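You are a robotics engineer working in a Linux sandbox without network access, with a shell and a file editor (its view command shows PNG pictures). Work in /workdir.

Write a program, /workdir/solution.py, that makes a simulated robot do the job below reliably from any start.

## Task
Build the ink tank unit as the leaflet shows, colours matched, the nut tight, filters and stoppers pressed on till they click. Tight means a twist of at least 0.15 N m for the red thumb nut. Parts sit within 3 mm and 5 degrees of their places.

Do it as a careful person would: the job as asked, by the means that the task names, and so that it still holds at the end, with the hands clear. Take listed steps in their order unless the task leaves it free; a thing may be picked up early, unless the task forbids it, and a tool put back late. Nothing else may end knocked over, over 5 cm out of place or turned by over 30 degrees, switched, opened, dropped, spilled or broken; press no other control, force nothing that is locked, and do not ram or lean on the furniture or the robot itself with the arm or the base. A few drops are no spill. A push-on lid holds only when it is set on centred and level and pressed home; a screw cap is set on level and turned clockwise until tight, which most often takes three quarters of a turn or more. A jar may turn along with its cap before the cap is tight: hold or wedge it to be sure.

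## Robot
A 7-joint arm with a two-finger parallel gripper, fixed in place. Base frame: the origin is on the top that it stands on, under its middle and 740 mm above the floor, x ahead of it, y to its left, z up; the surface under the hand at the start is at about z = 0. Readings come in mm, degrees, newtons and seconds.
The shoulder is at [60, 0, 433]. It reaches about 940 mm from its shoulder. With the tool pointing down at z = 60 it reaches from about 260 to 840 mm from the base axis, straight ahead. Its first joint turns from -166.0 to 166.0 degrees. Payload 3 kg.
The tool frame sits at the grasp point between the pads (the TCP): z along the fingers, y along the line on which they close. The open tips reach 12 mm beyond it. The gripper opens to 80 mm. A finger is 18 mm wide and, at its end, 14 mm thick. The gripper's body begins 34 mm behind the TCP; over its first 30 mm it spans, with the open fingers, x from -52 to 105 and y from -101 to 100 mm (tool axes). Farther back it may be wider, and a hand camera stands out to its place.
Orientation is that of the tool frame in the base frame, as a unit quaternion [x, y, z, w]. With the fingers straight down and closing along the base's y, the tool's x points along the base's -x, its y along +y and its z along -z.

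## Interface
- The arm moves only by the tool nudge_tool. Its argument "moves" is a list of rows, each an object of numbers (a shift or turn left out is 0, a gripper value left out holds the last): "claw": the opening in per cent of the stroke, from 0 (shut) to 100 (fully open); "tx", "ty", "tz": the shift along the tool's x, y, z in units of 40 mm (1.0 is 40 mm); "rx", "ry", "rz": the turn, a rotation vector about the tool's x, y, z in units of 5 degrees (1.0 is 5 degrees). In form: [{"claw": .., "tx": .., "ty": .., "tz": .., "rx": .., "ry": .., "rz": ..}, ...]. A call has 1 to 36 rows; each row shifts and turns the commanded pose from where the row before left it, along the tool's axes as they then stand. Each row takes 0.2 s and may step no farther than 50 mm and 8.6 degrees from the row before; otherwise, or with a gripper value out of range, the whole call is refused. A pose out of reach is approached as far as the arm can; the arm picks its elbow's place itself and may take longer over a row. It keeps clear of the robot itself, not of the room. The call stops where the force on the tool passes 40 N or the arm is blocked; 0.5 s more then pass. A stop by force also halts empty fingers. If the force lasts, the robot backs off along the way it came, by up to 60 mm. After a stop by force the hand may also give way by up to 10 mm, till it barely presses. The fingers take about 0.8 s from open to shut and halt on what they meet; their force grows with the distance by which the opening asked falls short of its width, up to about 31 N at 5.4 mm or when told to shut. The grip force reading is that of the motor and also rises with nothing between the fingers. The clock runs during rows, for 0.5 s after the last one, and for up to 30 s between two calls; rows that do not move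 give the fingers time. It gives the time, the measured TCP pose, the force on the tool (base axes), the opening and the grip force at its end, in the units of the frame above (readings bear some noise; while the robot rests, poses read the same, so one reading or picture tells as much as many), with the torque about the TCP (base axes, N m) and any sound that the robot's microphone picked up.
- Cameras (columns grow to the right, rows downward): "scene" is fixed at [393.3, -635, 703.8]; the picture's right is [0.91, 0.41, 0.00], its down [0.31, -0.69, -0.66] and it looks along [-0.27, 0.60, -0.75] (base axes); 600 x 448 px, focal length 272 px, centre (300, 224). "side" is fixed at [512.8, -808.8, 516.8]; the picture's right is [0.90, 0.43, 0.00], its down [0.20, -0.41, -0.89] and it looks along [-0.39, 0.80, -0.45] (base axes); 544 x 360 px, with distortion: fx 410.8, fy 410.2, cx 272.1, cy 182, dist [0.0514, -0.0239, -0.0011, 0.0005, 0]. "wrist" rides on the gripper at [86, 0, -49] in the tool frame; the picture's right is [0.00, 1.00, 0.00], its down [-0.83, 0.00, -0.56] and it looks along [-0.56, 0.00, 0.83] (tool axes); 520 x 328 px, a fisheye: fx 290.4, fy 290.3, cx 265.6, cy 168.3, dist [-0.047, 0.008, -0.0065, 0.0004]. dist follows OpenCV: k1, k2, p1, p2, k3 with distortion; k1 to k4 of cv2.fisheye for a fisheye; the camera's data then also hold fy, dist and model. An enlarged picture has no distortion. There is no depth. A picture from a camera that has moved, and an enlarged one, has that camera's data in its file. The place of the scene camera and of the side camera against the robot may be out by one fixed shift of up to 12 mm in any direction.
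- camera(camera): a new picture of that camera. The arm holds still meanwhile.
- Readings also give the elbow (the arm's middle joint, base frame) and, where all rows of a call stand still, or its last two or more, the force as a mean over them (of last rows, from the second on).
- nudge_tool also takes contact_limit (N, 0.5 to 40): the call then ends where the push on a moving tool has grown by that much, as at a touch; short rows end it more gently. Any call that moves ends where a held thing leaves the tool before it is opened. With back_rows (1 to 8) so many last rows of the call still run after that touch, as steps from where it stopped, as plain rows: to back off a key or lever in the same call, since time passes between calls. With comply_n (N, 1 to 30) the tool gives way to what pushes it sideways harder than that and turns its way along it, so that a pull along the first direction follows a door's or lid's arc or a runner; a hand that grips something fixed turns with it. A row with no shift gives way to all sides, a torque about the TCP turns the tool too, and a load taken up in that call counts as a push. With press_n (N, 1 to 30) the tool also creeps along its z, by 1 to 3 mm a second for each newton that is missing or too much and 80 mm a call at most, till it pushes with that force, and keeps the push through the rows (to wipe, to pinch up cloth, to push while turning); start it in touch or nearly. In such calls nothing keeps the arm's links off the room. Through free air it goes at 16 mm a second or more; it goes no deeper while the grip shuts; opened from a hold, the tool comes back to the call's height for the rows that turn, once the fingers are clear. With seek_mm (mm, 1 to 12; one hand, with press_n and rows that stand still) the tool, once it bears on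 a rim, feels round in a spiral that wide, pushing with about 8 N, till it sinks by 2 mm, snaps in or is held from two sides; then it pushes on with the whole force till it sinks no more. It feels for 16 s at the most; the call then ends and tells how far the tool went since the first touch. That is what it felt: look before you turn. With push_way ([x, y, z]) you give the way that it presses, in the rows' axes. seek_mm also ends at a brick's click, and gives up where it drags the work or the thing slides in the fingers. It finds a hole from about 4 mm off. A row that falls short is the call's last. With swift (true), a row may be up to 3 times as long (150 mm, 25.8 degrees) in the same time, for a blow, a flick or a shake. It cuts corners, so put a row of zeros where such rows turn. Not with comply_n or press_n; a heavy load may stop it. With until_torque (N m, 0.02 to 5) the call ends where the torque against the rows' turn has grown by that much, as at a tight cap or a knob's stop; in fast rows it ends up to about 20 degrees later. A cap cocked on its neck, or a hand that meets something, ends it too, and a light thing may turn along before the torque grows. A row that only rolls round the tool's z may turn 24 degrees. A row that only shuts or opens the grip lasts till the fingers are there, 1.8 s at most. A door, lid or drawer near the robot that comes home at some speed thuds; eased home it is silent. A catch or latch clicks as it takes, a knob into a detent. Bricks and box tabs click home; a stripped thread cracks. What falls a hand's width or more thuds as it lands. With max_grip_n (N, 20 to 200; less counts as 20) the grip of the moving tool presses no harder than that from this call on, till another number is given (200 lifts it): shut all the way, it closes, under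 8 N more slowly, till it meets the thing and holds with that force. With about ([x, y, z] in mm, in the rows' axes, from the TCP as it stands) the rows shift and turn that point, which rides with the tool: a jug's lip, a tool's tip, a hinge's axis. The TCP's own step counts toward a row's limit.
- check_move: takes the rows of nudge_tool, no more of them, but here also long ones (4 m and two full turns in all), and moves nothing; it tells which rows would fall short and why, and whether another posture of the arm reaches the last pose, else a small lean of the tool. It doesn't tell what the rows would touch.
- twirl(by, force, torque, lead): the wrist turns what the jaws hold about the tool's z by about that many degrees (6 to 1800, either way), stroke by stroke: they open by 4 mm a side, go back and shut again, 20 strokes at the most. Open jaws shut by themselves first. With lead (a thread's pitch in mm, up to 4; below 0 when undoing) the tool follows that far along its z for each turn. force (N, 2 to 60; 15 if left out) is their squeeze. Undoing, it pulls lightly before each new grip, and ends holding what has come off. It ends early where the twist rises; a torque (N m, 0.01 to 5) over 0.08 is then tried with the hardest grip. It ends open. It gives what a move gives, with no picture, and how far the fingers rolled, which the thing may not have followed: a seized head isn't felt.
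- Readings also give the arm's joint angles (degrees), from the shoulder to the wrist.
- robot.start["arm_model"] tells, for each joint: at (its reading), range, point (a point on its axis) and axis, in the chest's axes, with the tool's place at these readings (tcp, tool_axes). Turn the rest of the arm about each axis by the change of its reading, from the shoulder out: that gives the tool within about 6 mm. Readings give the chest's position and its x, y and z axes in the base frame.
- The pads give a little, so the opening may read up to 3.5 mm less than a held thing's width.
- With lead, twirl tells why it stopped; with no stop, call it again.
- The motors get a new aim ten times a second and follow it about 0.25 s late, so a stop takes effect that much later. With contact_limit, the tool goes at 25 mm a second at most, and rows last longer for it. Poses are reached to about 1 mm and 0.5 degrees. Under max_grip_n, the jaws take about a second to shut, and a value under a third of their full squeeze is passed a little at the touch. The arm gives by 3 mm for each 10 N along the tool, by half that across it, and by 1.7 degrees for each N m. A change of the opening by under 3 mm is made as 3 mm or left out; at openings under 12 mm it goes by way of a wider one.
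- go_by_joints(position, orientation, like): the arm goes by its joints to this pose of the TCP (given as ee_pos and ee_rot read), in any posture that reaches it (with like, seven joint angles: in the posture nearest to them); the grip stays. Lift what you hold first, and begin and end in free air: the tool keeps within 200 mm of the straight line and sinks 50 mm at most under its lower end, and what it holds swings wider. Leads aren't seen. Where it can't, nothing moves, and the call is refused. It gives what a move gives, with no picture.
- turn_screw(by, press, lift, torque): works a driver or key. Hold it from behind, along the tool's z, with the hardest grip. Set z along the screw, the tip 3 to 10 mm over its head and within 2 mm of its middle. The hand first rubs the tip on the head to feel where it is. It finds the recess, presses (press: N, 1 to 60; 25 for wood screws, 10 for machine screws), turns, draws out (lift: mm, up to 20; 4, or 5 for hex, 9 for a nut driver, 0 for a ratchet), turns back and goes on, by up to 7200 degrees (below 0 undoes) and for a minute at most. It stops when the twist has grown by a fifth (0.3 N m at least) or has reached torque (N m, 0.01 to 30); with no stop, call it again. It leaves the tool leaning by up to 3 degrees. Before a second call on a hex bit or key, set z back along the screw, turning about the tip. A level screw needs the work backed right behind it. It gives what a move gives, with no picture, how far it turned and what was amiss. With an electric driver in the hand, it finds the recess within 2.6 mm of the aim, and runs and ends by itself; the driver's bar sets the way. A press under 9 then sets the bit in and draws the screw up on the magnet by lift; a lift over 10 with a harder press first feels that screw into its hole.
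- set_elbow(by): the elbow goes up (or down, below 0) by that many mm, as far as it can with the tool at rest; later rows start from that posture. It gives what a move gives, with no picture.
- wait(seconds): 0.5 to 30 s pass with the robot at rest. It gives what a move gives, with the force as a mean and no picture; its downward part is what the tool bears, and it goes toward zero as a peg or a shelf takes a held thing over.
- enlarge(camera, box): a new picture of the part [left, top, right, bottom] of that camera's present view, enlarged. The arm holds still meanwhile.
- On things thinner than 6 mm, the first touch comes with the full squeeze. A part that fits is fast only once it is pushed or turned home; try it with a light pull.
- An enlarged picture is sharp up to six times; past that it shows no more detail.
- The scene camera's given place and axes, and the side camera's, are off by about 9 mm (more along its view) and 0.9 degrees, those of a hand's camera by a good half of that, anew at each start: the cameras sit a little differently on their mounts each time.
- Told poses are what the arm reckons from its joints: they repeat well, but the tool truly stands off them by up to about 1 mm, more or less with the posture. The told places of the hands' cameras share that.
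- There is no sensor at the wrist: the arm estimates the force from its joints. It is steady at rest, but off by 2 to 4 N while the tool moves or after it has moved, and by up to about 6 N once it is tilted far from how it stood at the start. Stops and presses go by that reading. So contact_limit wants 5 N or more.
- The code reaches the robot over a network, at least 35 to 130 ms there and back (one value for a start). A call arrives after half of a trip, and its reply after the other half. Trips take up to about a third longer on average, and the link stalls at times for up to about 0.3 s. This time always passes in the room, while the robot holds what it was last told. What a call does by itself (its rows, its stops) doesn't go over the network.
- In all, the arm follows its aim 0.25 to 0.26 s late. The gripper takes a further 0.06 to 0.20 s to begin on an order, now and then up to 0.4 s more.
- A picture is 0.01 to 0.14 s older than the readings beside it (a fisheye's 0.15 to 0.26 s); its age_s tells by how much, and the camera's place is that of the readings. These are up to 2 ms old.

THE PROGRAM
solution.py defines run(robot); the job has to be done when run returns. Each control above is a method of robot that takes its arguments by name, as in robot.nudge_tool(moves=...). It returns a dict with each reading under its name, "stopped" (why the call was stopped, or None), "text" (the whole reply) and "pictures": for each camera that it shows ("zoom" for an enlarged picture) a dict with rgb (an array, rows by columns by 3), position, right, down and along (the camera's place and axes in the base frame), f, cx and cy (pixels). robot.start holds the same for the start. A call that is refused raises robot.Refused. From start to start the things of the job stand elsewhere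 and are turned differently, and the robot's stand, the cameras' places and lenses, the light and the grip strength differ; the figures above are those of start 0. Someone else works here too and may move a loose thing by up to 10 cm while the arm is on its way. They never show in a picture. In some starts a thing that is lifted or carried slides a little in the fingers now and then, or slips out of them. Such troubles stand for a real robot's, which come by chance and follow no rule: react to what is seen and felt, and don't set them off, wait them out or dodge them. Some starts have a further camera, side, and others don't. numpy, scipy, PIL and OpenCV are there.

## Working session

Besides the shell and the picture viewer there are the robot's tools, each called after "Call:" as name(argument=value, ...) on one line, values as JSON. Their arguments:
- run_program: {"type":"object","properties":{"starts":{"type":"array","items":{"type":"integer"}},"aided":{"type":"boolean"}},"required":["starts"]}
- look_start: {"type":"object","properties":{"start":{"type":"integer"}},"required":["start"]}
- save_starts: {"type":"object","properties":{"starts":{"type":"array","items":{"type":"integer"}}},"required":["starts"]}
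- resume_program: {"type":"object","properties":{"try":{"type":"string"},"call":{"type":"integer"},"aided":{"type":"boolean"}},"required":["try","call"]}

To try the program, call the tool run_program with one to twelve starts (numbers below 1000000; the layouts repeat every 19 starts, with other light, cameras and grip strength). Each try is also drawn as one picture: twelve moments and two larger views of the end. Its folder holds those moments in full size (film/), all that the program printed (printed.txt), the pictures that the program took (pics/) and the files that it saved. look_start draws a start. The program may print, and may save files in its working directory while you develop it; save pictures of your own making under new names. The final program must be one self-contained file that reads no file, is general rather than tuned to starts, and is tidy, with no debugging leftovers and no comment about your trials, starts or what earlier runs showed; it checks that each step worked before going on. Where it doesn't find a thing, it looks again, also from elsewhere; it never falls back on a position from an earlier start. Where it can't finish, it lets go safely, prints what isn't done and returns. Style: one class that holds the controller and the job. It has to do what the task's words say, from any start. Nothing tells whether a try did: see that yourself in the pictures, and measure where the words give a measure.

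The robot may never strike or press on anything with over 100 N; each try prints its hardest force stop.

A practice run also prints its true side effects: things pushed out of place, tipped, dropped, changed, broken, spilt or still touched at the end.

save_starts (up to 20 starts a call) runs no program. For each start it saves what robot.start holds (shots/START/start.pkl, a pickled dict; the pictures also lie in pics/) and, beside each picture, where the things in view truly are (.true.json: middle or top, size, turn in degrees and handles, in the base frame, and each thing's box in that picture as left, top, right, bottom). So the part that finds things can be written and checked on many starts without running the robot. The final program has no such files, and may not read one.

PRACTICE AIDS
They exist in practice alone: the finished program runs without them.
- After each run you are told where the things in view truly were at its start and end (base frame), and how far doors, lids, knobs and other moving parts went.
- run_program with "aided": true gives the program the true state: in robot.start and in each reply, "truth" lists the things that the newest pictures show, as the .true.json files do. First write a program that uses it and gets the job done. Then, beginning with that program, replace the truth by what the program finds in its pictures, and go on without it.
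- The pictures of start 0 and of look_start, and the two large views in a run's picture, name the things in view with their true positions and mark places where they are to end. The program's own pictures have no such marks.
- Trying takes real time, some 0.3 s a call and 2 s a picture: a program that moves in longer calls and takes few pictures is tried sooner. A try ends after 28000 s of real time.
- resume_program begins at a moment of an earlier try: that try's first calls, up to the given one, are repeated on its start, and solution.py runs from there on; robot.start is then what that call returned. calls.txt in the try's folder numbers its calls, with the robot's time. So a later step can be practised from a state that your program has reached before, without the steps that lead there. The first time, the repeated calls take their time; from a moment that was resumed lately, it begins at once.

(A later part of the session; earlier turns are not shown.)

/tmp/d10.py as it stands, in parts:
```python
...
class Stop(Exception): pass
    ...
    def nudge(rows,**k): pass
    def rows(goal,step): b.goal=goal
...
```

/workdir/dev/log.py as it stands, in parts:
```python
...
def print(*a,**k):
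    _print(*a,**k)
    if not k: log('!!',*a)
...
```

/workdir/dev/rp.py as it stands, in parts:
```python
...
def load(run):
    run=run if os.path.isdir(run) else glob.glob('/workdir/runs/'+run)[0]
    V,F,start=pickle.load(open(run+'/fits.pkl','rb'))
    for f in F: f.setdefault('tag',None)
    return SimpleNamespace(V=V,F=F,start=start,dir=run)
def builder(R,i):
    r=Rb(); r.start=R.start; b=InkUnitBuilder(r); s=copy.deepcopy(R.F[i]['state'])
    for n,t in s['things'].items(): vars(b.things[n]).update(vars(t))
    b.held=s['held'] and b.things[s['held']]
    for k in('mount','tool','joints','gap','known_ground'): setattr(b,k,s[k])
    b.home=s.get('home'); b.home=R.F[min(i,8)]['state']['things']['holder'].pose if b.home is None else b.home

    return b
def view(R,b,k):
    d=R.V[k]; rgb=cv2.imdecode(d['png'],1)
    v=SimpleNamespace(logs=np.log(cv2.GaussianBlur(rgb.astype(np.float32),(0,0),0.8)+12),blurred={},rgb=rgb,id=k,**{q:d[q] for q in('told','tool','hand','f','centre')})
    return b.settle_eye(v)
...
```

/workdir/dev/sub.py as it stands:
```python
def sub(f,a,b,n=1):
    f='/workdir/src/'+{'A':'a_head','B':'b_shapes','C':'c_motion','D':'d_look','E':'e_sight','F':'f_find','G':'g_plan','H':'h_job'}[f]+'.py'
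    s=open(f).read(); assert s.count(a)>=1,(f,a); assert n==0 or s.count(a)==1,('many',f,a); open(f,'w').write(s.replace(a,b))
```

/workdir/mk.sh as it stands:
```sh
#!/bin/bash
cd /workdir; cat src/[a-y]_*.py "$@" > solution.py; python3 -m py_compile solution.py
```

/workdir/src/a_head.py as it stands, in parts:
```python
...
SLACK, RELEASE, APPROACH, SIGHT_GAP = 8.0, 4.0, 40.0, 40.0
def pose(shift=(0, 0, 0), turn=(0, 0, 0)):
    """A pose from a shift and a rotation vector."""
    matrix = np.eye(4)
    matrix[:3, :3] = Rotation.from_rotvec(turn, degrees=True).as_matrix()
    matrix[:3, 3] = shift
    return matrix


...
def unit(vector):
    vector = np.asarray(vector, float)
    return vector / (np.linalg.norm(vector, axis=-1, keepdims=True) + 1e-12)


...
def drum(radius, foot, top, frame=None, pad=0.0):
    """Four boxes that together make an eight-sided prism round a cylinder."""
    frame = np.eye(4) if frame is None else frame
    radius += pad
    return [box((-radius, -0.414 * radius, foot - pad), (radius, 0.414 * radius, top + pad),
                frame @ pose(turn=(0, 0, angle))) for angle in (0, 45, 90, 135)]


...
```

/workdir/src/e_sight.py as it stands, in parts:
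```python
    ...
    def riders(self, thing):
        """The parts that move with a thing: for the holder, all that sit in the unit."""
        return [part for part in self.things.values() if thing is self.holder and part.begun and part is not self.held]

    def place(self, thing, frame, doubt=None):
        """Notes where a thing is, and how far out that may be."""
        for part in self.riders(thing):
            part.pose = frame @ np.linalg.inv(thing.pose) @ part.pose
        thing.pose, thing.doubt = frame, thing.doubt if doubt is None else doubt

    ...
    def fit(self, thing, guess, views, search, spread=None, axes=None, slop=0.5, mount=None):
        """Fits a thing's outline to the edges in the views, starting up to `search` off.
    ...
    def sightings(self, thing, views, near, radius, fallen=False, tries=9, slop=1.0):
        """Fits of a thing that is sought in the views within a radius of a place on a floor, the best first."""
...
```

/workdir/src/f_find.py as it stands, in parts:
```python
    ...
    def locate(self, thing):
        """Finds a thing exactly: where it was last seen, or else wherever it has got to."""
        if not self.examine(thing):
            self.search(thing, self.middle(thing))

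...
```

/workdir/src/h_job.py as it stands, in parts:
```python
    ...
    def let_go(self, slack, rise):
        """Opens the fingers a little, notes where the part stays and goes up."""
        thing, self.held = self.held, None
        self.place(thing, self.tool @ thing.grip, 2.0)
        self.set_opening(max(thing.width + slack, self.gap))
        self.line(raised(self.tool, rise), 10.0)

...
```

```bash
cd /workdir; grep -vE "tray share|REFUSED" runs/033_start2/log.txt | cut -c1-230 | head -150
```

```text
== cyan tank call 1 t 214 cpu 0
  sight0 examine holder ['0.17/-6.7', '0.14/-7.9', '0.13/-8.0'] [225.   93.   15.1] axis [-0.  0.  1.] err [56.  51.  -0.4] 3.6s
  sight1 search holder ['0.79/8.0', '0.56/2.7', '0.37/-0.6'] [166.5  41.8  15.3] axis [-0.  0.  1.] err [-2.5 -0.2 -0.2] 4.9s
  NO ROUTE [ 12.1 -34.5  -2.8 162.5   3.3  80.4   8.6] [ -42.4  -14.5   66.8  166.1 -145.   -23.6  -69. ]
  sight2 examine holder ['0.74/10.5', '0.42/0.6', '0.35/-1.6'] [168.1  42.   15.1] axis [-0. -0.  1.] err [-1.  -0.  -0.4] 3.5s
  fit3 examine holder share 0.73 ev 10.0 moved [-0.2 -0.  -0. ] [ 0. -0. -0.] err [-1.1 -0.  -0.2]
   #35 nudge_tool {'contact_limit': 7.0} [300.2 278.2  79.7] F [ 2.1 -0.8 -0.9] gap 50.0  stopped in row 17: the force on the tool changed by as much as was asked 
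  lower left 3.1
  laid
  SLIDE
  fit6 close_on holder share 0.85 ev 7.0 moved [-0.2 -0.2 -0. ] [ 0. -0.  0.] err [-1.3 -0.3 -0.2]
   #44 nudge_tool {'contact_limit': 7.0} [178.5  96.1  38.5] F [-2.6 -0.2  0.2] gap 11.5   
  lower left 0.0
   #45 nudge_tool {} [178.5  95.8  38.5] F [-0.9 -1.2  1.1] gap 4.7   
   #47 nudge_tool {'contact_limit': 25.0} [260.  102.9  36.2] F [-3.3  0.7  0.5] gap 4.9   
  sight7 examine holder ['0.84/13.8', '0.43/0.8', '0.41/0.3'] [243.6  49.   15. ] axis [0. 0. 1.] err [-0.3 -0.9 -0.5] 3.7s
  fit8 examine holder share 0.83 ev 13.5 moved [-0.1  0.1 -0. ] [-0.  0. -0.] err [-0.4 -0.9 -0.2]
  SLIDE
  fit11 close_on holder share 0.87 ev 10.7 moved [-0.5 -0.4 -0. ] [-0.  0.  0.] err [-1.  -1.3 -0.2]
   #70 nudge_tool {'contact_limit': 7.0} [249.9  -6.8  37.7] F [-1.  -1.4  1.9] gap 11.9   
  lower left 0.0
   #71 nudge_tool {} [250.   -6.5  37.8] F [-1.3  0.5  1.5] gap 4.7   
   #73 nudge_tool {'contact_limit': 25.0} [270.8  -5.7  35.7] F [-5.6 -0.9  1. ] gap 4.9   
  sight12 examine holder ['0.81/13.3', '0.41/0.3', '0.41/0.2'] [258.6  49.3  14.8] axis [ 0. -0.  1.] err [-1.3  0.3 -0.7] 3.8s
  fit13 examine holder share 0.79 ev 12.6 moved [ 0.1 -0.2 -0. ] [-0.  0.  0.] err [-1.3  0.1 -0.2]
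  sight16 examine cyan tank ['0.87/10.5', '0.87/10.5', '0.87/10.3'] [299.3 276.5  42.2] axis [-0. -0.  1.] err [-0.7 -1.5 -1.8] 1.8s
  fit17 examine cyan tank share 0.77 ev 8.3 moved [ 0.1 -0.4 -0. ] [ 0.  0. -0.] err [-0.6 -1.9 -0.2]
  fit20 watch_tanks magenta tank share 0.81 ev 2.0 moved [0.4 0.9 0.4] [-0.2 -0.3 -1.3] err [-0.2 -0.5 -1.4]
  fit21 watch_tanks yellow tank share 0.85 ev 3.2 moved [-0.1  0.3 -1.7] [-0.5  0.3  0.5] err [-0.8 -1.4 -1.9]
  fit22 watch_tanks black tank share 0.67 ev 2.8 moved [-0.4  1.  -0.8] [ 0.2 -0.2 -0. ] err [-0.2 -1.1 -2.1]
  take23 cost 3.9 w 50 tool z [-0.11, -0.69, -0.72] at [299.8 278.3  74.7] part in hand [-45.8   0.   50.8] 0.2s
  fit24 close_on cyan tank share 0.75 ev 5.4 moved [ 0.6 -0.7 -0. ] [ 0.  -0.  -0.2] err [-0.  -2.7 -0.2]
   #107 nudge_tool {'contact_limit': 7.0} [301.2 277.2  74.7] F [ 1.1 -0.6  0.3] gap 58.0   
  lower left 0.0
   #108 nudge_tool {} [300.8 277.1  74.8] F [ 2.3 -1.6  1.4] gap 50.0   
  fit25 check_grip cyan tank share 0.77 ev 4.5 moved [-0.1  0.5 -1. ] [-0.2  0.6 -0.7] err [ 0.2 -1.3 -0.5]
  fit26 check_grip cyan tank share 0.77 ev 4.5 moved [-0.1  0.5 -1. ] [-0.2  0.6 -0.7] err [ 0.2 -1.3 -0.5]
  fit27 check_grip cyan tank share 0.77 ev 4.5 moved [-0.1  0.5 -1. ] [-0.2  0.6 -0.7] err [ 0.2 -1.3 -0.5]
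  fit28 check_grip cyan tank share 0.77 ev 4.5 moved [-0.1  0.5 -1. ] [-0.2  0.6 -0.7] err [ 0.2 -1.3 -0.5]
  fit29 check_grip cyan tank share 0.70 ev 3.6 moved [-0.1  5.9 -1.3] [8.6 0.4 0. ] err [ 0.3 -0.7 -0.5]
  fit30 check_grip cyan tank share 0.67 ev 3.2 moved [-0.   0.3  0.4] [-2.8  0.9 -1.1] err [0.2 3.  1.4]
  fit31 check_grip cyan tank share 0.20 ev -2.2 moved [ 0.5  6.7 -4.3] [ 5.8 -1.   1.6] err [ 0.8 -4.7 -2. ]
  fit32 check_grip cyan tank share 0.55 ev 1.8 moved [1.1 5.  1.8] [ 3.9  0.6 -0.3] err [ 1.2 12.1  4.1]
  fit33 check_grip cyan tank share 0.17 ev -2.9 moved [ 0.  -0.9 -2.9] [-2.9 -0.7 -0. ] err [  0.5 -18.3   3.1]
  fit34 check_grip cyan tank share 0.44 ev 0.5 moved [1.4 4.8 6.3] [ 7.7 -0.1 -0.3] err [ 1.4 18.3 12.3]
  fit35 sight_unit holder share 0.94 ev 9.0 moved [ 0.7 -1.1 -0.1] [-0.  0.  0.] err [-0.6 -1.  -0.3]
  fit36 sight_unit holder share 0.94 ev 9.0 moved [ 0.7 -1.1 -0.1] [-0.  0.  0.] err [-0.6 -1.  -0.3]
   #117 nudge_tool {'contact_limit': 7.0} [257.4 127.4 101.3] F [ 2.8 -1.2 -2.5] gap 50.0   
  lower left 0.0
   #118 nudge_tool {'contact_limit': 7.0} [258.1 127.8  79.2] F [ 3.  -1.4 -1.2] gap 50.0  stopped in row 9: the force on the tool changed by as much as was asked 
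  lower left 0.5
  set_on done
  fit37 sight_unit holder share 0.91 ev 9.6 moved [ 0.   0.  -0.1] [-0.  0.  0.] err [-0.6 -1.  -0.3]
  fit38 sight_unit holder share 0.91 ev 9.6 moved [ 0.   0.  -0.1] [-0.  0.  0.] err [-0.6 -1.  -0.3]
  fit39 height_on_seat cyan tank share 0.80 ev 6.8 moved [ 0.5  0.6 -0.2] [0.7 0.1 0.5] err [-0.6 -1.7 -0.5]
  fit40 height_on_seat cyan tank share 0.80 ev 6.8 moved [ 0.5  0.6 -0.2] [0.7 0.1 0.5] err [-0.6 -1.7 -0.5]
  fit41 height_on_seat cyan tank share 0.80 ev 6.8 moved [ 0.5  0.6 -3.2] [0.7 0.1 0.5] err [-0.6 -1.7 -0.5]
  fit42 height_on_seat cyan tank share 0.80 ev 6.8 moved [ 0.5  0.6 -3.2] [0.7 0.1 0.4] err [-0.6 -1.7 -0.5]
  fit43 height_on_seat cyan tank share 0.80 ev 6.9 moved [ 0.4  0.5 -6.3] [0.5 0.2 0.5] err [-0.6 -1.8 -0.6]
  fit44 height_on_seat cyan tank share 0.81 ev 6.9 moved [ 0.5  0.6 -6.1] [0.8 0.1 0.5] err [-0.6 -1.7 -0.4]
  fit45 height_on_seat cyan tank share 0.79 ev 6.8 moved [ 0.4  0.4 -9.7] [-0.1  0.2  0.6] err [-0.7 -1.9 -1. ]
  fit46 height_on_seat cyan tank share 0.79 ev 6.8 moved [ 0.4  0.4 -9.7] [-0.1  0.2  0.6] err [-0.7 -1.9 -1. ]
  height -0.10892071477583443
== magenta tank call 122 t 414 cpu 29
  sight47 examine magenta tank ['0.81/9.5', '0.80/8.9', '0.80/8.9'] [404.6 138.9  36.3] axis [0. 0. 1.] err [-0.4 -1.1 -1.7] 1.8s
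  fit48 examine magenta tank share 0.70 ev 6.8 moved [-0.5 -0.6 -0. ] [ 0.  -0.   0.1] err [-1.  -1.8 -0.2]
  fit51 watch_tanks yellow tank share 0.85 ev 2.7 moved [-3.2  1.6 -3.4] [-0.   0.1  0. ] err [-4.  -0.1 -3.6]
  fit52 watch_tanks black tank share 0.67 ev 3.1 moved [-0.9  1.5 -1. ] [-0.6 -1.4  0.2] err [-0.8 -0.6 -2.4]
  take53 cost 3.7 w 50 tool z [0.03, -0.24, -0.97] at [403.9 139.   74.5] part in hand [-17.2  -0.   72.2] 0.2s
  fit54 close_on magenta tank share 0.61 ev 3.2 moved [ 0.8 -0.2 -0. ] [ 0.  -0.  -0.5] err [-0.1 -2.  -0.2]
   #136 nudge_tool {'contact_limit': 7.0} [405.  139.   75.1] F [ 2.8  0.1 -1. ] gap 58.0   
  lower left 0.0
   #137 nudge_tool {} [404.8 139.5  75. ] F [ 3.2 -0.3 -2.5] gap 49.3   
  fit55 check_grip magenta tank share 0.74 ev 4.4 moved [ 0.1 -0.4 -0.4] [-1.1  0.1  0.6] err [-1.2  0.7 -0.8]
  fit56 check_grip magenta tank share 0.74 ev 4.4 moved [ 0.1 -0.4 -0.4] [-1.1  0.1  0.6] err [-1.2  0.7 -0.8]
  fit57 check_grip magenta tank share 0.76 ev 4.7 moved [ 0.1 -0.4 -0.3] [-1.2  0.1  0.5] err [-1.2  0.8 -0.7]
  fit58 check_grip magenta tank share 0.76 ev 4.7 moved [ 0.1 -0.4 -0.3] [-1.2  0.1  0.5] err [-1.2  0.8 -0.7]
  fit59 check_grip magenta tank share 0.39 ev -0.1 moved [ 0.3 -7.   4.4] [-5.3  0.9  0.1] err [-1.1 -0.4  4.5]
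  fit60 check_grip magenta tank share 0.76 ev 4.6 moved [-0.   5.6 -0.9] [8.7 0.3 0.4] err [-1.2  0.8 -0.8]
  fit61 check_grip magenta tank share 0.21 ev -2.4 moved [ 0.7 -8.2  0. ] [-6.8 -0.4 -0.2] err [-0.9  4.6  2. ]
  fit62 check_grip magenta tank share 0.70 ev 3.7 moved [-0.1 12.2 -3. ] [21.1  0.7  0.9] err [-1.2  0.5 -0.9]
  fit63 check_grip magenta tank share 0.20 ev -2.7 moved [  1.9 -11.1  -2.5] [-16.8  -0.8  -0.6] err [ 0.1 10.3  4.9]
  fit64 check_grip magenta tank share 0.16 ev -3.1 moved [0.7 6.4 0.4] [ 1.  -0.6 -0.4] err [ -0.2 -12.    7. ]
  fit65 sight_unit holder share 0.69 ev 6.3 moved [-1.   1.8 -0.2] [-0.   0.1 -0.1] err [-1.5  0.8 -0.4]
  fit66 sight_unit holder share 0.69 ev 6.2 moved [-1.   1.8 -0.2] [-0.   0.1 -0.1] err [-1.5  0.8 -0.4]
   #147 nudge_tool {'contact_limit': 7.0} [257.7  81.  105.9] F [ 3.4  1.5 -1.9] gap 49.3   
  lower left 0.0
   #148 nudge_tool {'contact_limit': 7.0} [257.6  80.6  85.2] F [ 1.7  1.2 -0.9] gap 49.3  stopped in row 8: the force on the tool changed by as much as was asked 
  lower left 0.8
  set_on done
  fit67 sight_unit holder share 0.76 ev 6.9 moved [ 0.5 -0.  -0.6] [-0.   0.1  0.2] err [-1.   0.8 -0.8]
  fit68 sight_unit holder share 0.76 ev 6.9 moved [ 0.5 -0.  -0.6] [-0.   0.1  0.2] err [-1.   0.8 -0.8]
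  fit69 height_on_seat magenta tank share 0.86 ev 7.6 moved [-0.6  0.   0. ] [-0.7 -0.2 -0.3] err [-1.2 -0.1 -0.8]
  fit70 height_on_seat magenta tank share 0.86 ev 7.6 moved [-0.6  0.   0. ] [-0.7 -0.3 -0.3] err [-1.2 -0.1 -0.8]
  fit71 height_on_seat magenta tank share 0.87 ev 7.8 moved [-0.6  0.  -3. ] [-0.7 -0.2 -0.3] err [-1.2 -0.1 -0.8]
  fit72 height_on_seat magenta tank share 0.87 ev 7.8 moved [-0.6  0.  -2.9] [-0.7 -0.2 -0.3] err [-1.2 -0.1 -0.8]
  fit73 height_on_seat magenta tank share 0.46 ev 1.0 moved [-1.7 -1.  -5. ] [-0.7  1.8  0. ] err [-2.2 -1.1  0.2]
  fit74 height_on_seat magenta tank share 0.87 ev 7.9 moved [-0.6  0.  -5.9] [-0.7 -0.2 -0.3] err [-1.2 -0.1 -0.8]
  fit75 height_on_seat magenta tank share 0.19 ev -3.4 moved [-0.8 -0.1 -1.8] [-2.   0.3  0.2] err [-1.4 -0.2  6.4]
  fit76 height_on_seat magenta tank share 0.34 ev -1.0 moved [-2.9  0.9 -2. ] [-1.8  1.2  1.9] err [-3.4  0.8  6.2]
  height 0.06266401317374459
== yellow tank call 152 t 459 cpu 33
  SLIDE
  fit77 close_on holder share 0.81 ev 9.1 moved [-0.4 -1.2 -0. ] [ 0.   0.  -0.1] err [-1.5 -0.4 -0.2]
   #162 nudge_tool {'contact_limit': 7.0} [268.  -50.8  38.1] F [-0.6 -0.4  1.1] gap 11.3   
  lower left 0.0
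   #163 nudge_tool {} [268.  -50.6  38.1] F [-0.8  1.3  1.1] gap 2.3   
   #165 nudge_tool {'contact_limit': 25.0} [268.4 -50.6  38.1] F [-9.3  1.6  6.6] gap 2.3   
  sight78 examine holder ['0.66/8.8', '0.29/-3.7', '0.23/-5.6'] [259.1  49.6  14.8] axis [-0.  0.  1.] err [-1.   0.6 -0.7] 4.6s
  fit79 examine holder share 0.63 ev 8.0 moved [-0.2 -0.1 -0. ] [-0.   0.   0.1] err [-1.1  0.5 -0.2]
  sight82 examine yellow tank ['0.78/8.3', '0.77/8.3', '0.77/8.1'] [194.5 239.1  42.7] axis [-0.  0.  1.] err [-0.5 -0.9 -1.3] 1.7s
  fit83 examine yellow tank share 0.70 ev 6.7 moved [-0.   0.4 -0. ] [-0.   0.  -0.2] err [-0.5 -0.4 -0.2]
  fit86 watch_tanks black tank share 0.00 ev -0.0 moved [0. 0. 0.] [ 0. -0. -0.] err [ 0.2 -2.1 -1.3]
  take87 cost 7.7 w 50 tool z [0.0, 0.24, -0.97] at [194.5 238.8  80.5] part in hand [-17.2  -0.   72.2] 0.2s
  fit88 close_on yellow tank share 0.65 ev 3.9 moved [-0.3  0.8 -0. ] [-0.  -0.   0.1] err [-0.8  0.3 -0.2]
   #198 nudge_tool {'contact_limit': 7.0} [194.5 239.1  80.4] F [ 2.5  0.7 -1.1] gap 58.1   
  lower left 0.0
   #199 nudge_tool {} [194.5 239.3  80.5] F [3.4 1.8 0.3] gap 49.3   
  fit89 check_grip yellow tank share 0.86 ev 5.8 moved [ 0.3 -1.5 -1.2] [ 0.3 -0.2  0.2] err [-1.5  0.1 -0.5]
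  fit90 sight_unit holder share 0.79 ev 8.1 moved [-0.3  0.1 -0.3] [-0.  -0.   0.2] err [-1.4  0.7 -0.5]
  fit91 sight_unit holder share 0.79 ev 8.1 moved [-0.3  0.1 -0.3] [-0.  -0.   0.2] err [-1.4  0.7 -0.5]
   #215 nudge_tool {'contact_limit': 7.0} [259.4  18.1 144.9] F [ 1.5 -0.3  0.2] gap 49.3  out of reach, approached as far as the arm can: row 10 (row 10: the arm would meet the robot's body; short by 5.0 mm and 0.0 degrees) 
  lower left 38.2
   #216 nudge_tool {'press_n': 12.0, 'seek_mm': 4} [259.3  17.9 139.6] F [ 1.2  1.6 -1.7] gap 49.3  out of reach, approached as far as the arm can: row 1, 4, 5, 6, 7, 8, 9, 10 (row 1: the arm would meet the robot's body; short by 
  fit92 check_grip yellow tank share 0.80 ev 4.9 moved [ 0.4 -0.3  0. ] [ 0.9  0.  -0.2] err [-0.7  0.2 -1.1]
  fit93 check_grip yellow tank share 0.86 ev 5.7 moved [ 0.4  0.  -0.2] [-0.1  0.1  0.2] err [-0.6  0.5 -1.3]
  fit94 check_grip yellow tank share 0.80 ev 5.0 moved [ 0.4 -0.3  0. ] [ 0.9  0.  -0.2] err [-0.7  0.2 -1.1]
  fit95 check_grip yellow tank share 0.85 ev 5.7 moved [ 0.4  0.  -0.2] [-0.1  0.1  0.2] err [-0.6  0.5 -1.3]
  fit96 check_grip yellow tank share 0.46 ev 0.7 moved [ 0.5 -7.   3.2] [-4.7 -0.8 -0.2] err [-0.7 -0.9  2.4]
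  fit97 check_grip yellow tank share 0.85 ev 5.7 moved [ 0.3  6.  -0.8] [10.   0.3  0.1] err [-0.6  0.5 -1.2]
  fit98 check_grip yellow tank share 0.17 ev -3.0 moved [ 1.3 -6.4 -0.4] [-5.4 -0.3  0. ] err [-0.   6.   0.5]
  fit99 check_grip yellow tank share 0.78 ev 4.7 moved [ 0.1 12.6 -2.9] [22.9  0.5 -0.3] err [-0.7  0.1 -1.1]
  fit100 check_grip yellow tank share 0.12 ev -3.5 moved [4.6 0.5 1.4] [ 4.5 -2.4 -4.2] err [ 2.8 20.6  6.5]
  fit101 check_grip yellow tank share 0.32 ev -0.9 moved [ 2.4 -8.1  3.8] [-5.4  0.7 -0.6] err [  1.8 -26.7  10.3]
  fit102 sight_unit holder share 0.78 ev 8.0 moved [ 0.3  0.1 -0.4] [-0. -0. -0.] err [-1.2  0.8 -0.6]
  fit103 sight_unit holder share 0.78 ev 8.0 moved [ 0.3  0.1 -0.4] [-0. -0. -0.] err [-1.2  0.8 -0.6]
   #224 nudge_tool {'contact_limit': 7.0} [259.8  18.4 145.7] F [-0.1  1.1  0.1] gap 49.3  out of reach, approached as far as the arm can: row 9 (row 9: the arm would meet the robot's body; short by 4.0 mm and 0.0 degrees) 
  lower left 38.9
   #225 nudge_tool {'press_n': 12.0, 'seek_mm': 4} [260.   15.1  84.9] F [-0.5 -2.2  4.3] gap 49.3  out of reach, approached as far as the arm can: row 1, 7, 10 (row 1: the arm would meet the robot's body; short by 0.0 mm and 0.0 
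  set_on done
  fit104 sight_unit holder share 0.76 ev 6.5 moved [-0.3 -0.6 -0.7] [-0.  -0.  -0.1] err [-1.5  0.2 -0.9]
  fit105 sight_unit holder share 0.76 ev 6.5 moved [-0.3 -0.6 -0.7] [-0.  -0.  -0.1] err [-1.5  0.2 -0.9]
  fit106 height_on_seat yellow tank share 0.79 ev 5.6 moved [ 0.8 -0.  -0.2] [-0.3  0.3  0.1] err [-1.   0.2 -1.1]
  fit107 height_on_seat yellow tank share 0.80 ev 5.7 moved [ 0.5 -0.1 -0. ] [-1.4  0.6 -0.1] err [-1.2  0.3 -0.9]
  fit108 height_on_seat yellow tank share 0.78 ev 5.5 moved [ 0.7  0.  -3.2] [-0.1  0.5  0.2] err [-1.1  0.2 -1.1]
  fit109 height_on_seat yellow tank share 0.79 ev 5.6 moved [ 0.8 -0.  -3.2] [-0.2  0.3  0. ] err [-1.   0.2 -1.1]
  fit110 height_on_seat yellow tank share 0.45 ev 0.7 moved [ 0.5 -0.6 -5.6] [3.3 0.5 1.7] err [-1.2 -0.6 -0.5]
  fit111 height_on_seat yellow tank share 0.70 ev 4.3 moved [ 0.7 -0.2 -6. ] [1.  0.3 0.3] err [-1.1 -0.1 -0.9]
  fit112 height_on_seat yellow tank share 0.32 ev -1.1 moved [ 0.8 -0.7 -4.6] [3.8 1.4 1.3] err [-0.9 -0.8  3.5]
  fit113 height_on_seat yellow tank share 0.38 ev -0.3 moved [ 0.9 -0.6 -2.5] [ 2.2  2.6 -0.7] err [-0.7 -0.5  5.6]
```

View /workdir/runs/033_start2/film.png

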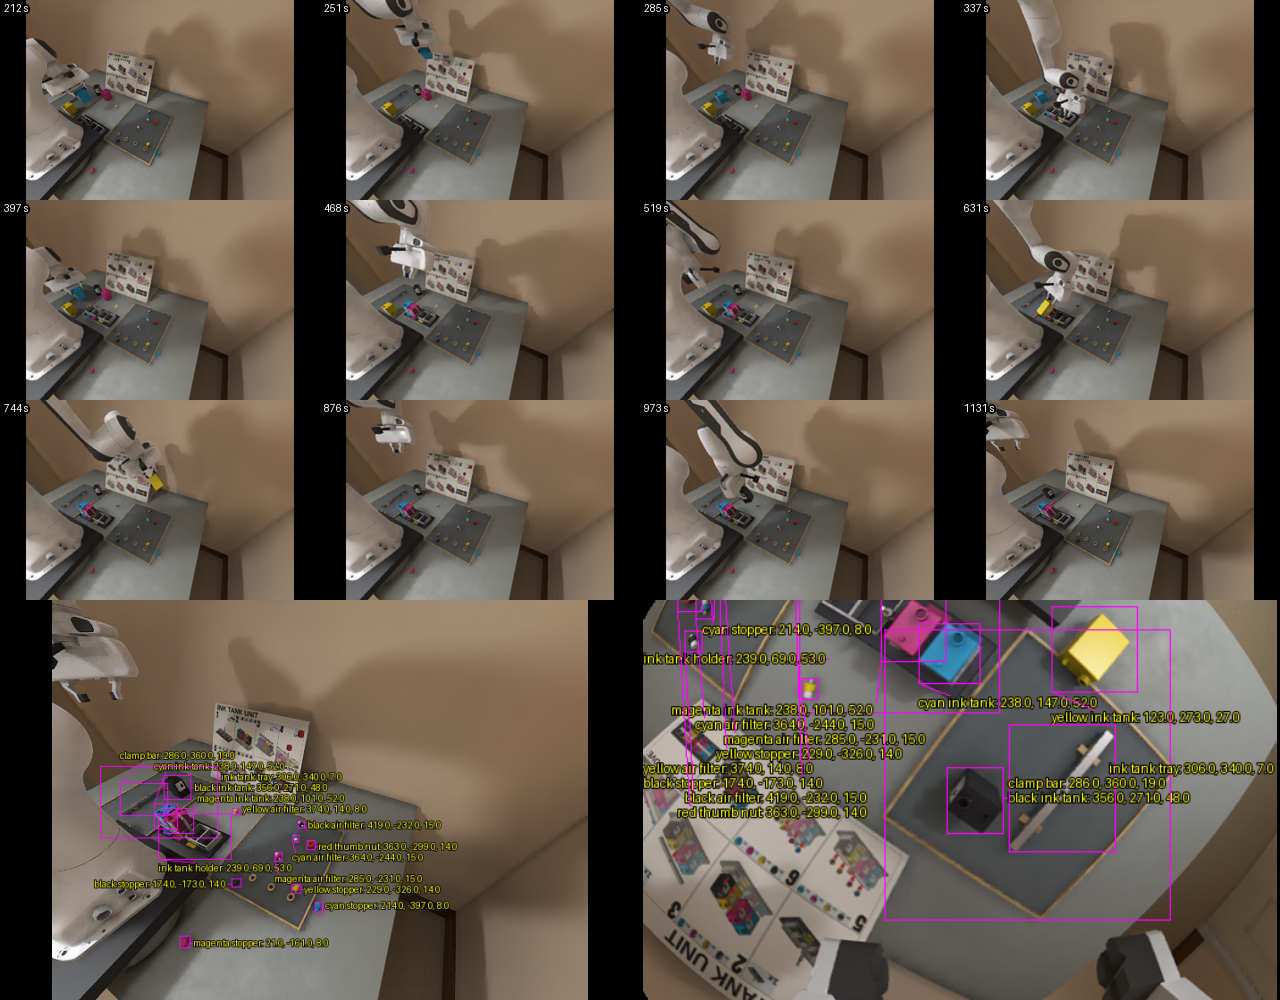

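```bash
cd /workdir; grep -vE "tray share|REFUSED|check_grip|height_on_seat" runs/033_start2/log.txt | cut -c1-260 | awk '/== yellow tank call 152/{f=1} f' | sed -n '26,110p'
```

```text
  lower left 38.9
   #225 nudge_tool {'press_n': 12.0, 'seek_mm': 4} [260.   15.1  84.9] F [-0.5 -2.2  4.3] gap 49.3  out of reach, approached as far as the arm can: row 1, 7, 10 (row 1: the arm would meet the robot's body; short by 0.0 mm and 0.0 degrees) | the tool went since
  set_on done
  fit104 sight_unit holder share 0.76 ev 6.5 moved [-0.3 -0.6 -0.7] [-0.  -0.  -0.1] err [-1.5  0.2 -0.9]
  fit105 sight_unit holder share 0.76 ev 6.5 moved [-0.3 -0.6 -0.7] [-0.  -0.  -0.1] err [-1.5  0.2 -0.9]
  height -0.0325146128482956
== black tank call 229 t 603 cpu 44
  SLIDE
   #233 go_by_joints {} [374.1 -44.3  91.3] F [ 2.9 -0.3  1.1] gap 41.0 [-23.  23.   9. 154. -91.  19. -60.] stops so far: 1, the hardest at 78 N | stopped: the force on the tool passed its limit at 78 N (the readings are from after the stop) 
!! Trouble with the black tank: the force on the tool passed its limit at 78 N (the readings are from after the stop).
  RECOVER
== black tank call 235 t 613 cpu 45
  SLIDE
  fit114 close_on holder share 0.03 ev -8.7 moved [-1.5  0.1 -0. ] [ 0.   0.  -0.7] err [ 18.1 -19.7  -0.2]
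!! Trouble with the black tank: the holder is no longer where it was.
  RECOVER
== black tank call 242 t 622 cpu 46
  SLIDE
  fit115 close_on holder share 0.04 ev -8.9 moved [-1.  -0.4  0. ] [ 0.   0.  -0.8] err [ 18.6 -20.2  -0.2]
!! Trouble with the black tank: the holder is no longer where it was.
  RECOVER
== black tank call 248 t 628 cpu 46
  SLIDE
  fit116 close_on holder share 0.04 ev -8.8 moved [-0.4  0.7  0. ] [ 0.  0. -1.] err [ 19.2 -19.1  -0.2]
!! Trouble with the black tank: the holder is no longer where it was.
  RECOVER
== black tank call 254 t 635 cpu 47
  SLIDE
  fit117 close_on holder share 0.05 ev -6.9 moved [-0.7  1.  -0. ] [ 0.  -0.   0.1] err [ 18.9 -18.8  -0.2]
!! Trouble with the black tank: the holder is no longer where it was.
  RECOVER
== black tank call 260 t 642 cpu 48
  sight118 examine black tank ['0.04/-6.0', '0.04/-6.0', '0.01/-6.8'] [408.6 211.2  27.6] axis [-1.   0.1 -0. ] err [-11.4 -27.4 -20.4] 1.0s
  sight119 search black tank ['0.38/-0.2', '0.38/-0.2', '0.37/-0.2'] [210.9 320.7  23.8] axis [-1.  0. -0.] err [-209.1   81.7  -24.2] 3.9s
  sight120 search black tank [] 1.0s
  sight121 search black tank ['0.31/-0.9', '0.30/-1.0', '0.25/-1.6'] [307.9 134.7 122.4] axis [ 0. -0.  1.] err [-108.1 -104.4   78.4] 0.8s
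  sight122 search black tank ['0.31/-0.6', '0.30/-0.9', '0.29/-0.9'] [417.4 413.   25.8] axis [-1. -0.  0.] err [ -2.6 174.  -22.2] 3.4s
  sight123 search black tank ['0.45/0.4', '0.41/0.1', '0.39/-0.1'] [313.9 115.   68.1] axis [ 0. -1.  0.] err [-102.1 -128.    20.1] 0.8s
  sight124 search black tank ['0.25/-1.2', '0.25/-1.2', '0.21/-1.4'] [314.7 137.7 109.7] axis [-0.1  1.  -0. ] err [-101.8  -97.4   61.7] 0.6s
  sight125 examine black tank ['0.07/-5.3', '0.08/-5.4', '0.07/-5.5'] [310.4 128.7  61.7] axis [0.2 1.  0. ] err [-104.7 -106.5   13.7] 1.0s
  NO FACE (array([ 86. , 175.7,   9.3]), 430)
  NO FACE (array([ 91.3, -84.3,   9.4]), 430)
  sight126 search black tank ['0.39/-0.1', '0.38/-0.2', '0.31/-0.9'] [175.3 156.4  23.7] axis [-0.  1. -0.] err [-240.9  -78.6  -24.3] 23.0s
  sight127 search black tank ['0.27/-1.6', '0.22/-2.2', '0.25/-2.2'] [303.2  32.4  80.8] axis [ 0. -0.  1.] err [-112.8 -206.7   36.8] 1.8s
  sight128 search black tank ['0.18/-2.7', '0.08/-2.7', '0.16/-2.9'] [371.5  17.4 122.8] axis [-0.  0.  1.] err [ -44.5 -221.5   78.8] 1.7s
  sight129 examine black tank ['0.05/-3.9', '0.04/-4.0', '0.04/-4.1'] [128.9 152.9  21.5] axis [-0.8  0.6 -0. ] err [-290.4  -83.9  -26.5] 1.1s
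   #311 go_by_joints {} [157.1 265.4 181.9] F [ 1.6  0.9 -1.1] gap 14.6  stops so far: 1, the hardest at 78 N | stopped: the held thing left the tool 
!! Trouble with the black tank: the held thing left the tool.
  RECOVER
== black tank call 312 t 756 cpu 89
  sight130 examine black tank ['0.14/-4.1', '0.12/-4.3', '0.12/-4.3'] [174.6 151.6  22.1] axis [ 0.2 -1.  -0.1] err [-240.7  -91.3  -26.2] 1.5s
  NO FACE (array([175.3, 156.4,   0. ]), 430)
  sight131 search black tank [] 0.0s
  sight132 search black tank [] 0.0s
  sight133 search black tank [] 0.0s
  NO FACE (array([175.3, 156.4,   0. ]), 430)
  sight134 search black tank [] 0.0s
  sight135 search black tank [] 0.0s
  sight136 search black tank [] 0.0s
  NO FACE (array([ 86. , 175.7,   9.3]), 430)
  NO FACE (array([ 91.3, -84.3,   9.4]), 430)
  sight137 search black tank ['0.32/-0.8', '0.32/-0.8', '0.30/-0.9'] [113.5 321.1  22.4] axis [ 1. -0.  0.] err [-298.5   82.   -25.6] 27.6s
  sight138 search black tank ['0.46/0.6', '0.46/0.6', '0.44/0.3'] [298.9 -28.4  65.5] axis [ 0. -0.  1.] err [-117.  -267.5   21.5] 2.5s
  sight139 search black tank ['0.64/1.8', '0.63/1.7', '0.61/1.6'] [323.8 -17.2 114.2] axis [-0.  1. -0.] err [ -92.3 -252.2   66.1] 1.7s
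  sight140 examine black tank ['0.40/-0.0', '0.37/-0.6', '0.20/-3.1'] [306.3 -27.5  98.9] axis [0. 1. 0.] err [-109.7 -262.5   51. ] 1.4s
  sight141 examine black tank ['0.26/-3.1', '0.26/-3.2', '0.13/-6.6'] [309.3 -23.8 104.9] axis [ 0. -1.  0.] err [-106.6 -266.8   57. ] 2.0s
  sight142 examine black tank ['0.25/-2.5', '0.25/-2.5', '0.22/-2.8'] [277.7 -41.9  57.7] axis [-1.  -0.2 -0. ] err [-142.3 -281.6    9.6] 1.1s
  NO FACE (array([ 86. , 175.7,   9.3]), 430)
  NO FACE (array([ 91.3, -84.3,   9.4]), 430)
  sight143 search black tank ['0.69/3.7', '0.69/3.6', '0.69/3.6'] [414.  236.6  44.6] axis [-0.  0.  1.] err [-2.  -2.4  0.6] 27.1s
  sight144 search black tank ['0.51/1.0', '0.51/0.9', '0.50/0.9'] [254.3 -28.9  51.8] axis [-1. -0. -0.] err [-165.7 -267.9    3.7] 2.7s
  sight145 search black tank ['0.55/1.8', '0.53/1.5', '0.52/1.4'] [281.9 -39.8 130.8] axis [ 0.1 -0.1  1. ] err [-133.8 -279.    86.7] 2.3s
  sight146 examine black tank ['0.77/8.1', '0.77/8.1', '0.76/8.0'] [415.3 237.5  41.2] axis [-0. -0.  1.] err [-0.7 -1.5 -2.8] 1.3s
  fit147 examine black tank share 0.70 ev 6.6 moved [ 0.3 -0.5 -0. ] [ 0.   0.  -0.1] err [-0.3 -1.9 -0.2]
  take150 cost 3.1 w 50 tool z [-0.18, 0.16, -0.97] at [416.2 236.5  75.5] part in hand [16.  -0.  67.3] 0.2s
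  fit151 close_on black tank share 0.63 ev 3.4 moved [-1.4  2.4 -0. ] [-0.  -0.  -0.2] err [-1.7  0.5 -0.2]
   #398 nudge_tool {'contact_limit': 7.0} [415.9 239.4  75.4] F [ 0.2  0.1 -0.1] gap 58.0  stops so far: 1, the hardest at 78 N 
  lower left 0.0
   #399 nudge_tool {} [415.9 239.5  75.5] F [0.1 0.  0.1] gap 50.0  stops so far: 1, the hardest at 78 N 
  fit153 sight_unit holder share 0.15 ev -4.0 moved [ 0.5 -1.8 -0.3] [ 0.  -0.   0.1] err [ 20.  -21.6  -0.5]
  fit154 sight_unit holder share 0.19 ev -3.3 moved [ 1.9 -3.   0.1] [ 0.  0. -1.] err [ 21.5 -22.7  -0.1]
!! Trouble with the black tank: the unit is no longer where it was.
  RECOVER
== black tank call 410 t 953 cpu 163
  sight155 examine holder ['0.07/-7.9', '0.07/-8.1', '0.08/-8.2'] [247.   98.2  14.9] axis [0. 0. 1.] err [ 8.  29.2 -0.6] 4.2s
```

```bash
cd /workdir; grep -vE "tray share|REFUSED|check_grip|height_on_seat" runs/033_start2/log.txt | cut -c1-200 | awk '/== black tank call 410/{f=1} f'; cat dev/rp.py; grep -n "^22[6-9]\|^23[0-3]" runs/033_start2/calls.txt | cut -c1-250
```

```text
== black tank call 410 t 953 cpu 163
  sight155 examine holder ['0.07/-7.9', '0.07/-8.1', '0.08/-8.2'] [247.   98.2  14.9] axis [0. 0. 1.] err [ 8.  29.2 -0.6] 4.2s
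  NO FACE (array([258.6,  49.2,   0. ]), 430)
  sight156 search holder [] 0.0s
  NO FACE (array([258.6,  49.2,   0. ]), 430)
  sight157 search holder [] 0.0s
  NO FACE (array([ 86. , 175.7,   9.3]), 430)
  NO FACE (array([ 91.3, -84.3,   9.4]), 430)
  sight158 search holder ['0.08/-6.0', '0.19/-6.0', '0.15/-8.0'] [154.5   2.2  15. ] axis [-0.  0.  1.] err [-84.5 -66.8  -0.5] 10.0s
  NO ROUTE [-96.1 -10.2   4.5 140.   14.2  76.7  21.4] [ 82.5  -6.9  -5.8 139.3  32.4  59.3  57. ]
  NO ROUTE [-96.1 -10.2   4.5 140.   14.2  76.7  21.4] [ 98.6  -9.8  -5.  144.   18.3  46.3  81. ]
  NO ROUTE [-96.1 -10.2   4.5 140.   14.2  76.7  21.4] [ 69.  -12.1   8.8 146.2  41.6  49.9  69. ]
  NO ROUTE [-96.1 -10.2   4.5 140.   14.2  76.7  21.4] [ 98.7 -12.3  -5.7 145.5  15.6  51.9  63. ]
  NO ROUTE [-96.1 -10.2   4.5 140.   14.2  76.7  21.4] [ 93.2  -7.3   0.5 142.5  19.9  40.9  99. ]
  NO ROUTE [-96.1 -10.2   4.5 140.   14.2  76.7  21.4] [ 29.1   3.8  50.8 126.   15.9  74.9  33. ]
  NO FACE (array([ 80.4, 445.6,   9.1]), 430)
  NO ROUTE [-96.1 -10.2   4.5 140.   14.2  76.7  21.4] [ 51.8  17.7   0.4 104.6  15.   83.1  27. ]
  NO ROUTE [-96.1 -10.2   4.5 140.   14.2  76.7  21.4] [ 57.7  13.7  -8.4 111.2  24.2  76.5  39. ]
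  NO ROUTE [-96.1 -10.2   4.5 140.   14.2  76.7  21.4] [ 47.3  20.5   8.9 100.1   4.8  87.5  15. ]
  NO ROUTE [-96.1 -10.2   4.5 140.   14.2  76.7  21.4] [ 70.1   9.4 -22.2 119.   32.9  68.   51. ]
  NO ROUTE [-96.1 -10.2   4.5 140.   14.2  76.7  21.4] [ 12.8  -2.9  46.6 132.1   7.4  63.4  15. ]
  NO ROUTE [-96.1 -10.2   4.5 140.   14.2  76.7  21.4] [ -8.4  -2.6  69.2 131.2  13.2  61.1  33. ]
  NO FACE (array([340.4, 451. ,   9.5]), 430)
  NO FACE (array([ 86. , 175.7,   9.3]), 430)
  NO FACE (array([ 91.3, -84.3,   9.4]), 430)
  sight159 search holder ['0.62/6.6', '0.25/-4.5', '0.24/-4.8'] [237.7  68.5  15.6] axis [-0.  0.  1.] err [-1.3 -0.4  0.1] 11.0s
  sight160 examine holder ['0.23/-4.7', '0.06/-7.5', '0.13/-7.6'] [238.4  68.6  15.1] axis [-0.  0.  1.] err [-0.6 -0.3 -0.4] 4.7s
  NO FACE (array([ 66.3, 196.6,  10.2]), 430)
  NO FACE (array([ 69.1, -63.3,  10.9]), 430)
  sight161 search holder ['0.29/-3.3', '0.10/-9.5', '0.05/-9.6'] [238.9  68.2  15.2] axis [-0.  0.  1.] err [-0.1 -0.7 -0.3] 12.4s
!! Trouble with the black tank: I don't find the holder.
  RECOVER
   #501 nudge_tool {'contact_limit': 7.0} [355.3 270.2  75.9] F [ 0.   1.5 -0.2] gap 50.0  stops so far: 1, the hardest at 78 N | stopped in row 16: the force on the tool changed by as much as was ask
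  lower left 2.7
  laid
!! Not done: black tank, thumb nut, cyan filter, magenta filter, yellow filter, black filter, cyan stopper, magenta stopper, yellow stopper, black stopper, clamp bar.
"""replay helper: load fits.pkl of a run"""
import sys,pickle,copy,numpy as np,cv2,glob,os
from types import SimpleNamespace
np.set_printoptions(precision=1,suppress=True,linewidth=200)
src=''.join(open(f).read() for f in sorted(glob.glob('/workdir/src/[a-y]_*.py')))
exec(compile(src,'sol','exec'),globals())
class Rb:
    class Refused(Exception): pass
def load(run):
    run=run if os.path.isdir(run) else glob.glob('/workdir/runs/'+run)[0]
    V,F,start=pickle.load(open(run+'/fits.pkl','rb'))
    for f in F: f.setdefault('tag',None)
    return SimpleNamespace(V=V,F=F,start=start,dir=run)
def builder(R,i):
    r=Rb(); r.start=R.start; b=InkUnitBuilder(r); s=copy.deepcopy(R.F[i]['state'])
    for n,t in s['things'].items(): vars(b.things[n]).update(vars(t))
    b.held=s['held'] and b.things[s['held']]
    for k in('mount','tool','joints','gap','known_ground'): setattr(b,k,s[k])
    b.home=s.get('home'); b.home=R.F[min(i,8)]['state']['things']['holder'].pose if b.home is None else b.home

    return b
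def view(R,b,k):
    d=R.V[k]; rgb=cv2.imdecode(d['png'],1)
    v=SimpleNamespace(logs=np.log(cv2.GaussianBlur(rgb.astype(np.float32),(0,0),0.8)+12),blurred={},rgb=rgb,id=k,**{q:d[q] for q in('told','tool','hand','f','centre')})
    return b.settle_eye(v)
def overlay(b,v,items,h=420):
    im=np.ascontiguousarray(v.rgb[...,::-1]).copy()
    for (t,P),c in zip(items,[(0,255,0),(255,0,255),(0,255,255),(255,255,0)]*9):
        o=outline(v,t,P,0.8*GRAIN[t.kind]/2)
        for p in o.pixels: cv2.circle(im,(int(round(p[0])),int(round(p[1]))),1,c,-1)
    return cv2.resize(im,(int(im.shape[1]*h/im.shape[0]),h),interpolation=cv2.INTER_AREA)
def sheet(ims,cols=3,path='/tmp/a.png'):
    w=max(i.shape[1] for i in ims); h=max(i.shape[0] for i in ims); rows=-(-len(ims)//cols)
    S=np.zeros((rows*h,cols*w,3),np.uint8)
    for k,i in enumerate(ims): S[k//cols*h:k//cols*h+i.shape[0],k%cols*w:k%cols*w+i.shape[1]]=i
    cv2.imwrite(path,S)
def show(R,ids,cols=3,h=380):
    ims=[]
    for i in ids:
        f=R.F[i]; b=builder(R,i); t=b.things[f['name']]
        for k in f['views'][:3]:
            im=overlay(b,view(R,b,k),[(t,f['pose'])] if f['pose'] is not None else [],h); cv2.putText(im,'%d %s'%(i,f['name']),(5,18),0,0.6,(255,255,255),2); ims.append(im)
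    sheet(ims,cols)
if __name__=='__main__':
    show(load(sys.argv[1]),[int(a) for a in sys.argv[2:]])
226:226 387.2 s go_by_joints
227:227 388.1 s go_by_joints
228:228 389.1 s wait
229:229 389.2 s enlarge
230:230 390.0 s nudge_tool
231:231 392.8 s nudge_tool
232:232 394.4 s nudge_tool
233:233 395.5 s wait
```

```bash
cd /workdir; cat > /tmp/p.py <<'E'
import sys; sys.path.insert(0,'/workdir/dev')
from sub import sub
sub('C','''*drum(125, 0, 62),
                 *drum(90, 100, 335, pose(self.pivots[0] * (1, 1, 0))),
                 *drum(95, 335, 490, pose(self.pivots[0] * (1, 1, 0)))]''','''*drum(125, 0, 62),
                 *drum(94, 100, 490, pose(self.pivots[0] * (1, 1, 0)))]''')
sub('C','''        if self.nudge(self.rows(goal, step))["stopped"]:
            raise RuntimeError("the arm was held up")
''','''        if self.nudge(self.rows(goal, step))["stopped"] or np.linalg.norm(self.tool[:3, 3] - goal[:3, 3]) > 5:
            raise RuntimeError("the arm was held up")
''')
sub('C','''        self.nudge([{"claw": float(np.clip(opening / 0.8, 0, 100))}])
''','''        self.nudge([{"claw": float(np.clip(opening / 0.8, 0, 100))}])
        if self.held is None and self.gap > opening + 5:
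            self.nudge([{"claw": min((self.gap + SLACK) / 0.8, 100)}])
            raise RuntimeError("something is between the fingers")
''')
sub('C','''        if any(words in str(reply.get("stopped")) for words in ("passed its limit", "left the tool")):
''','''        if "passed its limit" in str(reply.get("stopped")):
            self.holder.doubt = 5.0
        if any(words in str(reply.get("stopped")) for words in ("passed its limit", "left the tool")):
''')
sub('H','''Gives the height that is left if it doesn't get there."""''','''Gives the height that is left if a touch stops it."""''')
sub('H','''        return left if reply["stopped"] or left > 2 else 0.0''','''        if left > 3 and not reply["stopped"]:
            raise RuntimeError("the arm doesn't reach down there")
        return left if reply["stopped"] else 0.0''')
sub('H','''        return here < min(there - 6, 10)''','''        return here < min(there - (25 if self.things["clamp bar"].seated else 4), 10)''')
sub('H','''        """Slides the unit towards its place, as far as one grasp allows. Tells whether there was a way to.

        With the nut on, it isn't turned, as that could loosen the nut.
        """
        holder, start = self.holder, self.holder.pose[:3, 3]
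''','''        """Slides the unit towards its place, as far as one grasp allows. Tells whether there was a way to.

        The hand goes a little farther, as the unit lags behind it. It doesn't turn the unit by the nut.
        """
        holder, start = self.holder, self.holder.pose[:3, 3]
        way = (self.home[:3, 3] - start + 15 * unit(self.home[:3, 3] - start)) * (1, 1, 0)
''')
sub('H','''        steps = np.array([pose(start + share * (self.home[:3, 3] - start), share * turn) @ pose(-start)
                          for share in np.linspace(0, 1, 11)])''','''        steps = np.array([pose(start + share * way, share * turn) @ pose(-start) for share in np.linspace(0, 1, 11)])''')
sub('H','            if count > 1:\n','            if (count - 1) / 10 * np.linalg.norm(way) > 12:\n')
sub('H','''                    self.let_go(SLACK, APPROACH)
            self.locate(holder)''','''                    self.let_go(SLACK, APPROACH)
                holder.doubt = 5.0
            self.locate(holder)''')
sub('E','''        if fits and thing.kind == "tank":''','''        if self.riders(thing):
            fits.append(self.fit(thing, thing.pose, views, 36, slop=slop))
        if fits and thing.kind == "tank":''')
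E
python3 /tmp/p.py; ./mk.sh dev/log.py; cat > /tmp/d11.py <<'E'
import sys,time; sys.path.insert(0,'/workdir/dev')
from rp import *
R=load('033_start2')
for i in (155,160):
    b=builder(R,i); y=b.things['yellow tank']; y.begun=y.seated=False; y.pose=None
    V=[view(R,b,k) for k in R.F[i]['views']]
    t0=time.time(); F=b.sightings(b.holder,V,*R.F[i]['args'],**R.F[i]['kw']); print(i,b.holder.pose[:3,3],[(round(f.share,2),f.pose[:3,3]) for f in F[:3]],time.time()-t0)
    f=b.fit(b.holder,b.holder.pose,V,36,slop=0.6); print(f.share,f.pose[:3,3])
R=load('028_start6')
ids=[i for i,f in enumerate(R.F) if f['tag']=='sight_unit' and f['name']=='holder'][::6]
for i in ids:
    b=builder(R,i); V=[view(R,b,k) for k in R.F[i]['views']]; H=b.holder.pose.copy(); out=[]
    for d in ((25,0,0),(0,-30,0),(-15,20,0)):
        b.place(b.holder,pose(d)@H@pose(turn=(0,0,3))); f=b.fit(b.holder,b.holder.pose,V,36,slop=0.6); out.append((round(f.share,2),f.pose[:3,3]-H[:3,3]))
    print(i,len(b.riders(b.holder)),out)
E
python3 /tmp/d11.py
```

```text
155 [258.6  49.2  -0.4] [(np.float64(0.08), array([247. ,  98. ,  -0.1])), (np.float64(0.09), array([201.5,  24.6,  -0.1])), (np.float64(0.08), array([207.3,  68.1,  -0.1]))] 4.637839078903198
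-0.04899804582388034 [241.8  66.7  -0.5]
160 [237.7  68.5   0.6] [(np.float64(0.24), array([238.4,  68.6,   0.2])), (np.float64(0.23), array([238.4,  68.5,   0.1])), (np.float64(0.06), array([186.5,  96.9,  -0.2]))] 4.450204133987427
0.24385498618893447 [238.4  68.6   0.2]
37 0 [(np.float64(0.79), array([ 0.1,  0.5, -0.2])), (np.float64(0.2), array([-15.8, -24. ,   0.1])), (np.float64(0.5), array([-0.2,  7.8, -0.1]))]
69 2 [(np.float64(0.14), array([ 8.9, -0.9,  0.3])), (np.float64(0.07), array([  0.6, -26.1,   1.7])), (np.float64(-0.87), array([ 1.4,  6.9, -6.1]))]
115 3 [(np.float64(-0.32), array([5.8, 0.5, 1.1])), (np.float64(0.09), array([ -1.2, -49. ,   0.9])), (np.float64(0.08), array([-7.9, 14.3,  1.3]))]
136 5 [(np.float64(-0.12), array([ 19.5, -12.8,   3.8])), (np.float64(-0.2), array([  3. , -22.6,  -4.1])), (np.float64(0.12), array([-17.6,  39. ,  -0.3]))]
188 6 [(np.float64(0.23), array([21.7,  5.7,  1.4])), (np.float64(0.21), array([ 10.4, -47.3,  -0.5])), (np.float64(0.16), array([-12.5,   3.5,   0.1]))]
225 9 [(np.float64(-0.03), array([21.4, -6.1,  3.3])), (np.float64(0.18), array([ 1. , -5.9, -0.1])), (np.float64(0.15), array([-13.1,   5.6,   0.1]))]
290 12 [(np.float64(-0.01), array([11. , -2.4,  2.6])), (np.float64(0.1), array([  5.4, -15.1,   2.4])), (np.float64(-0.37), array([-1.7,  7.7, -4.9]))]
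```

```bash
cd /workdir; python3 dev/rp.py 033_start2 155 160
```

```text
(no output)
```

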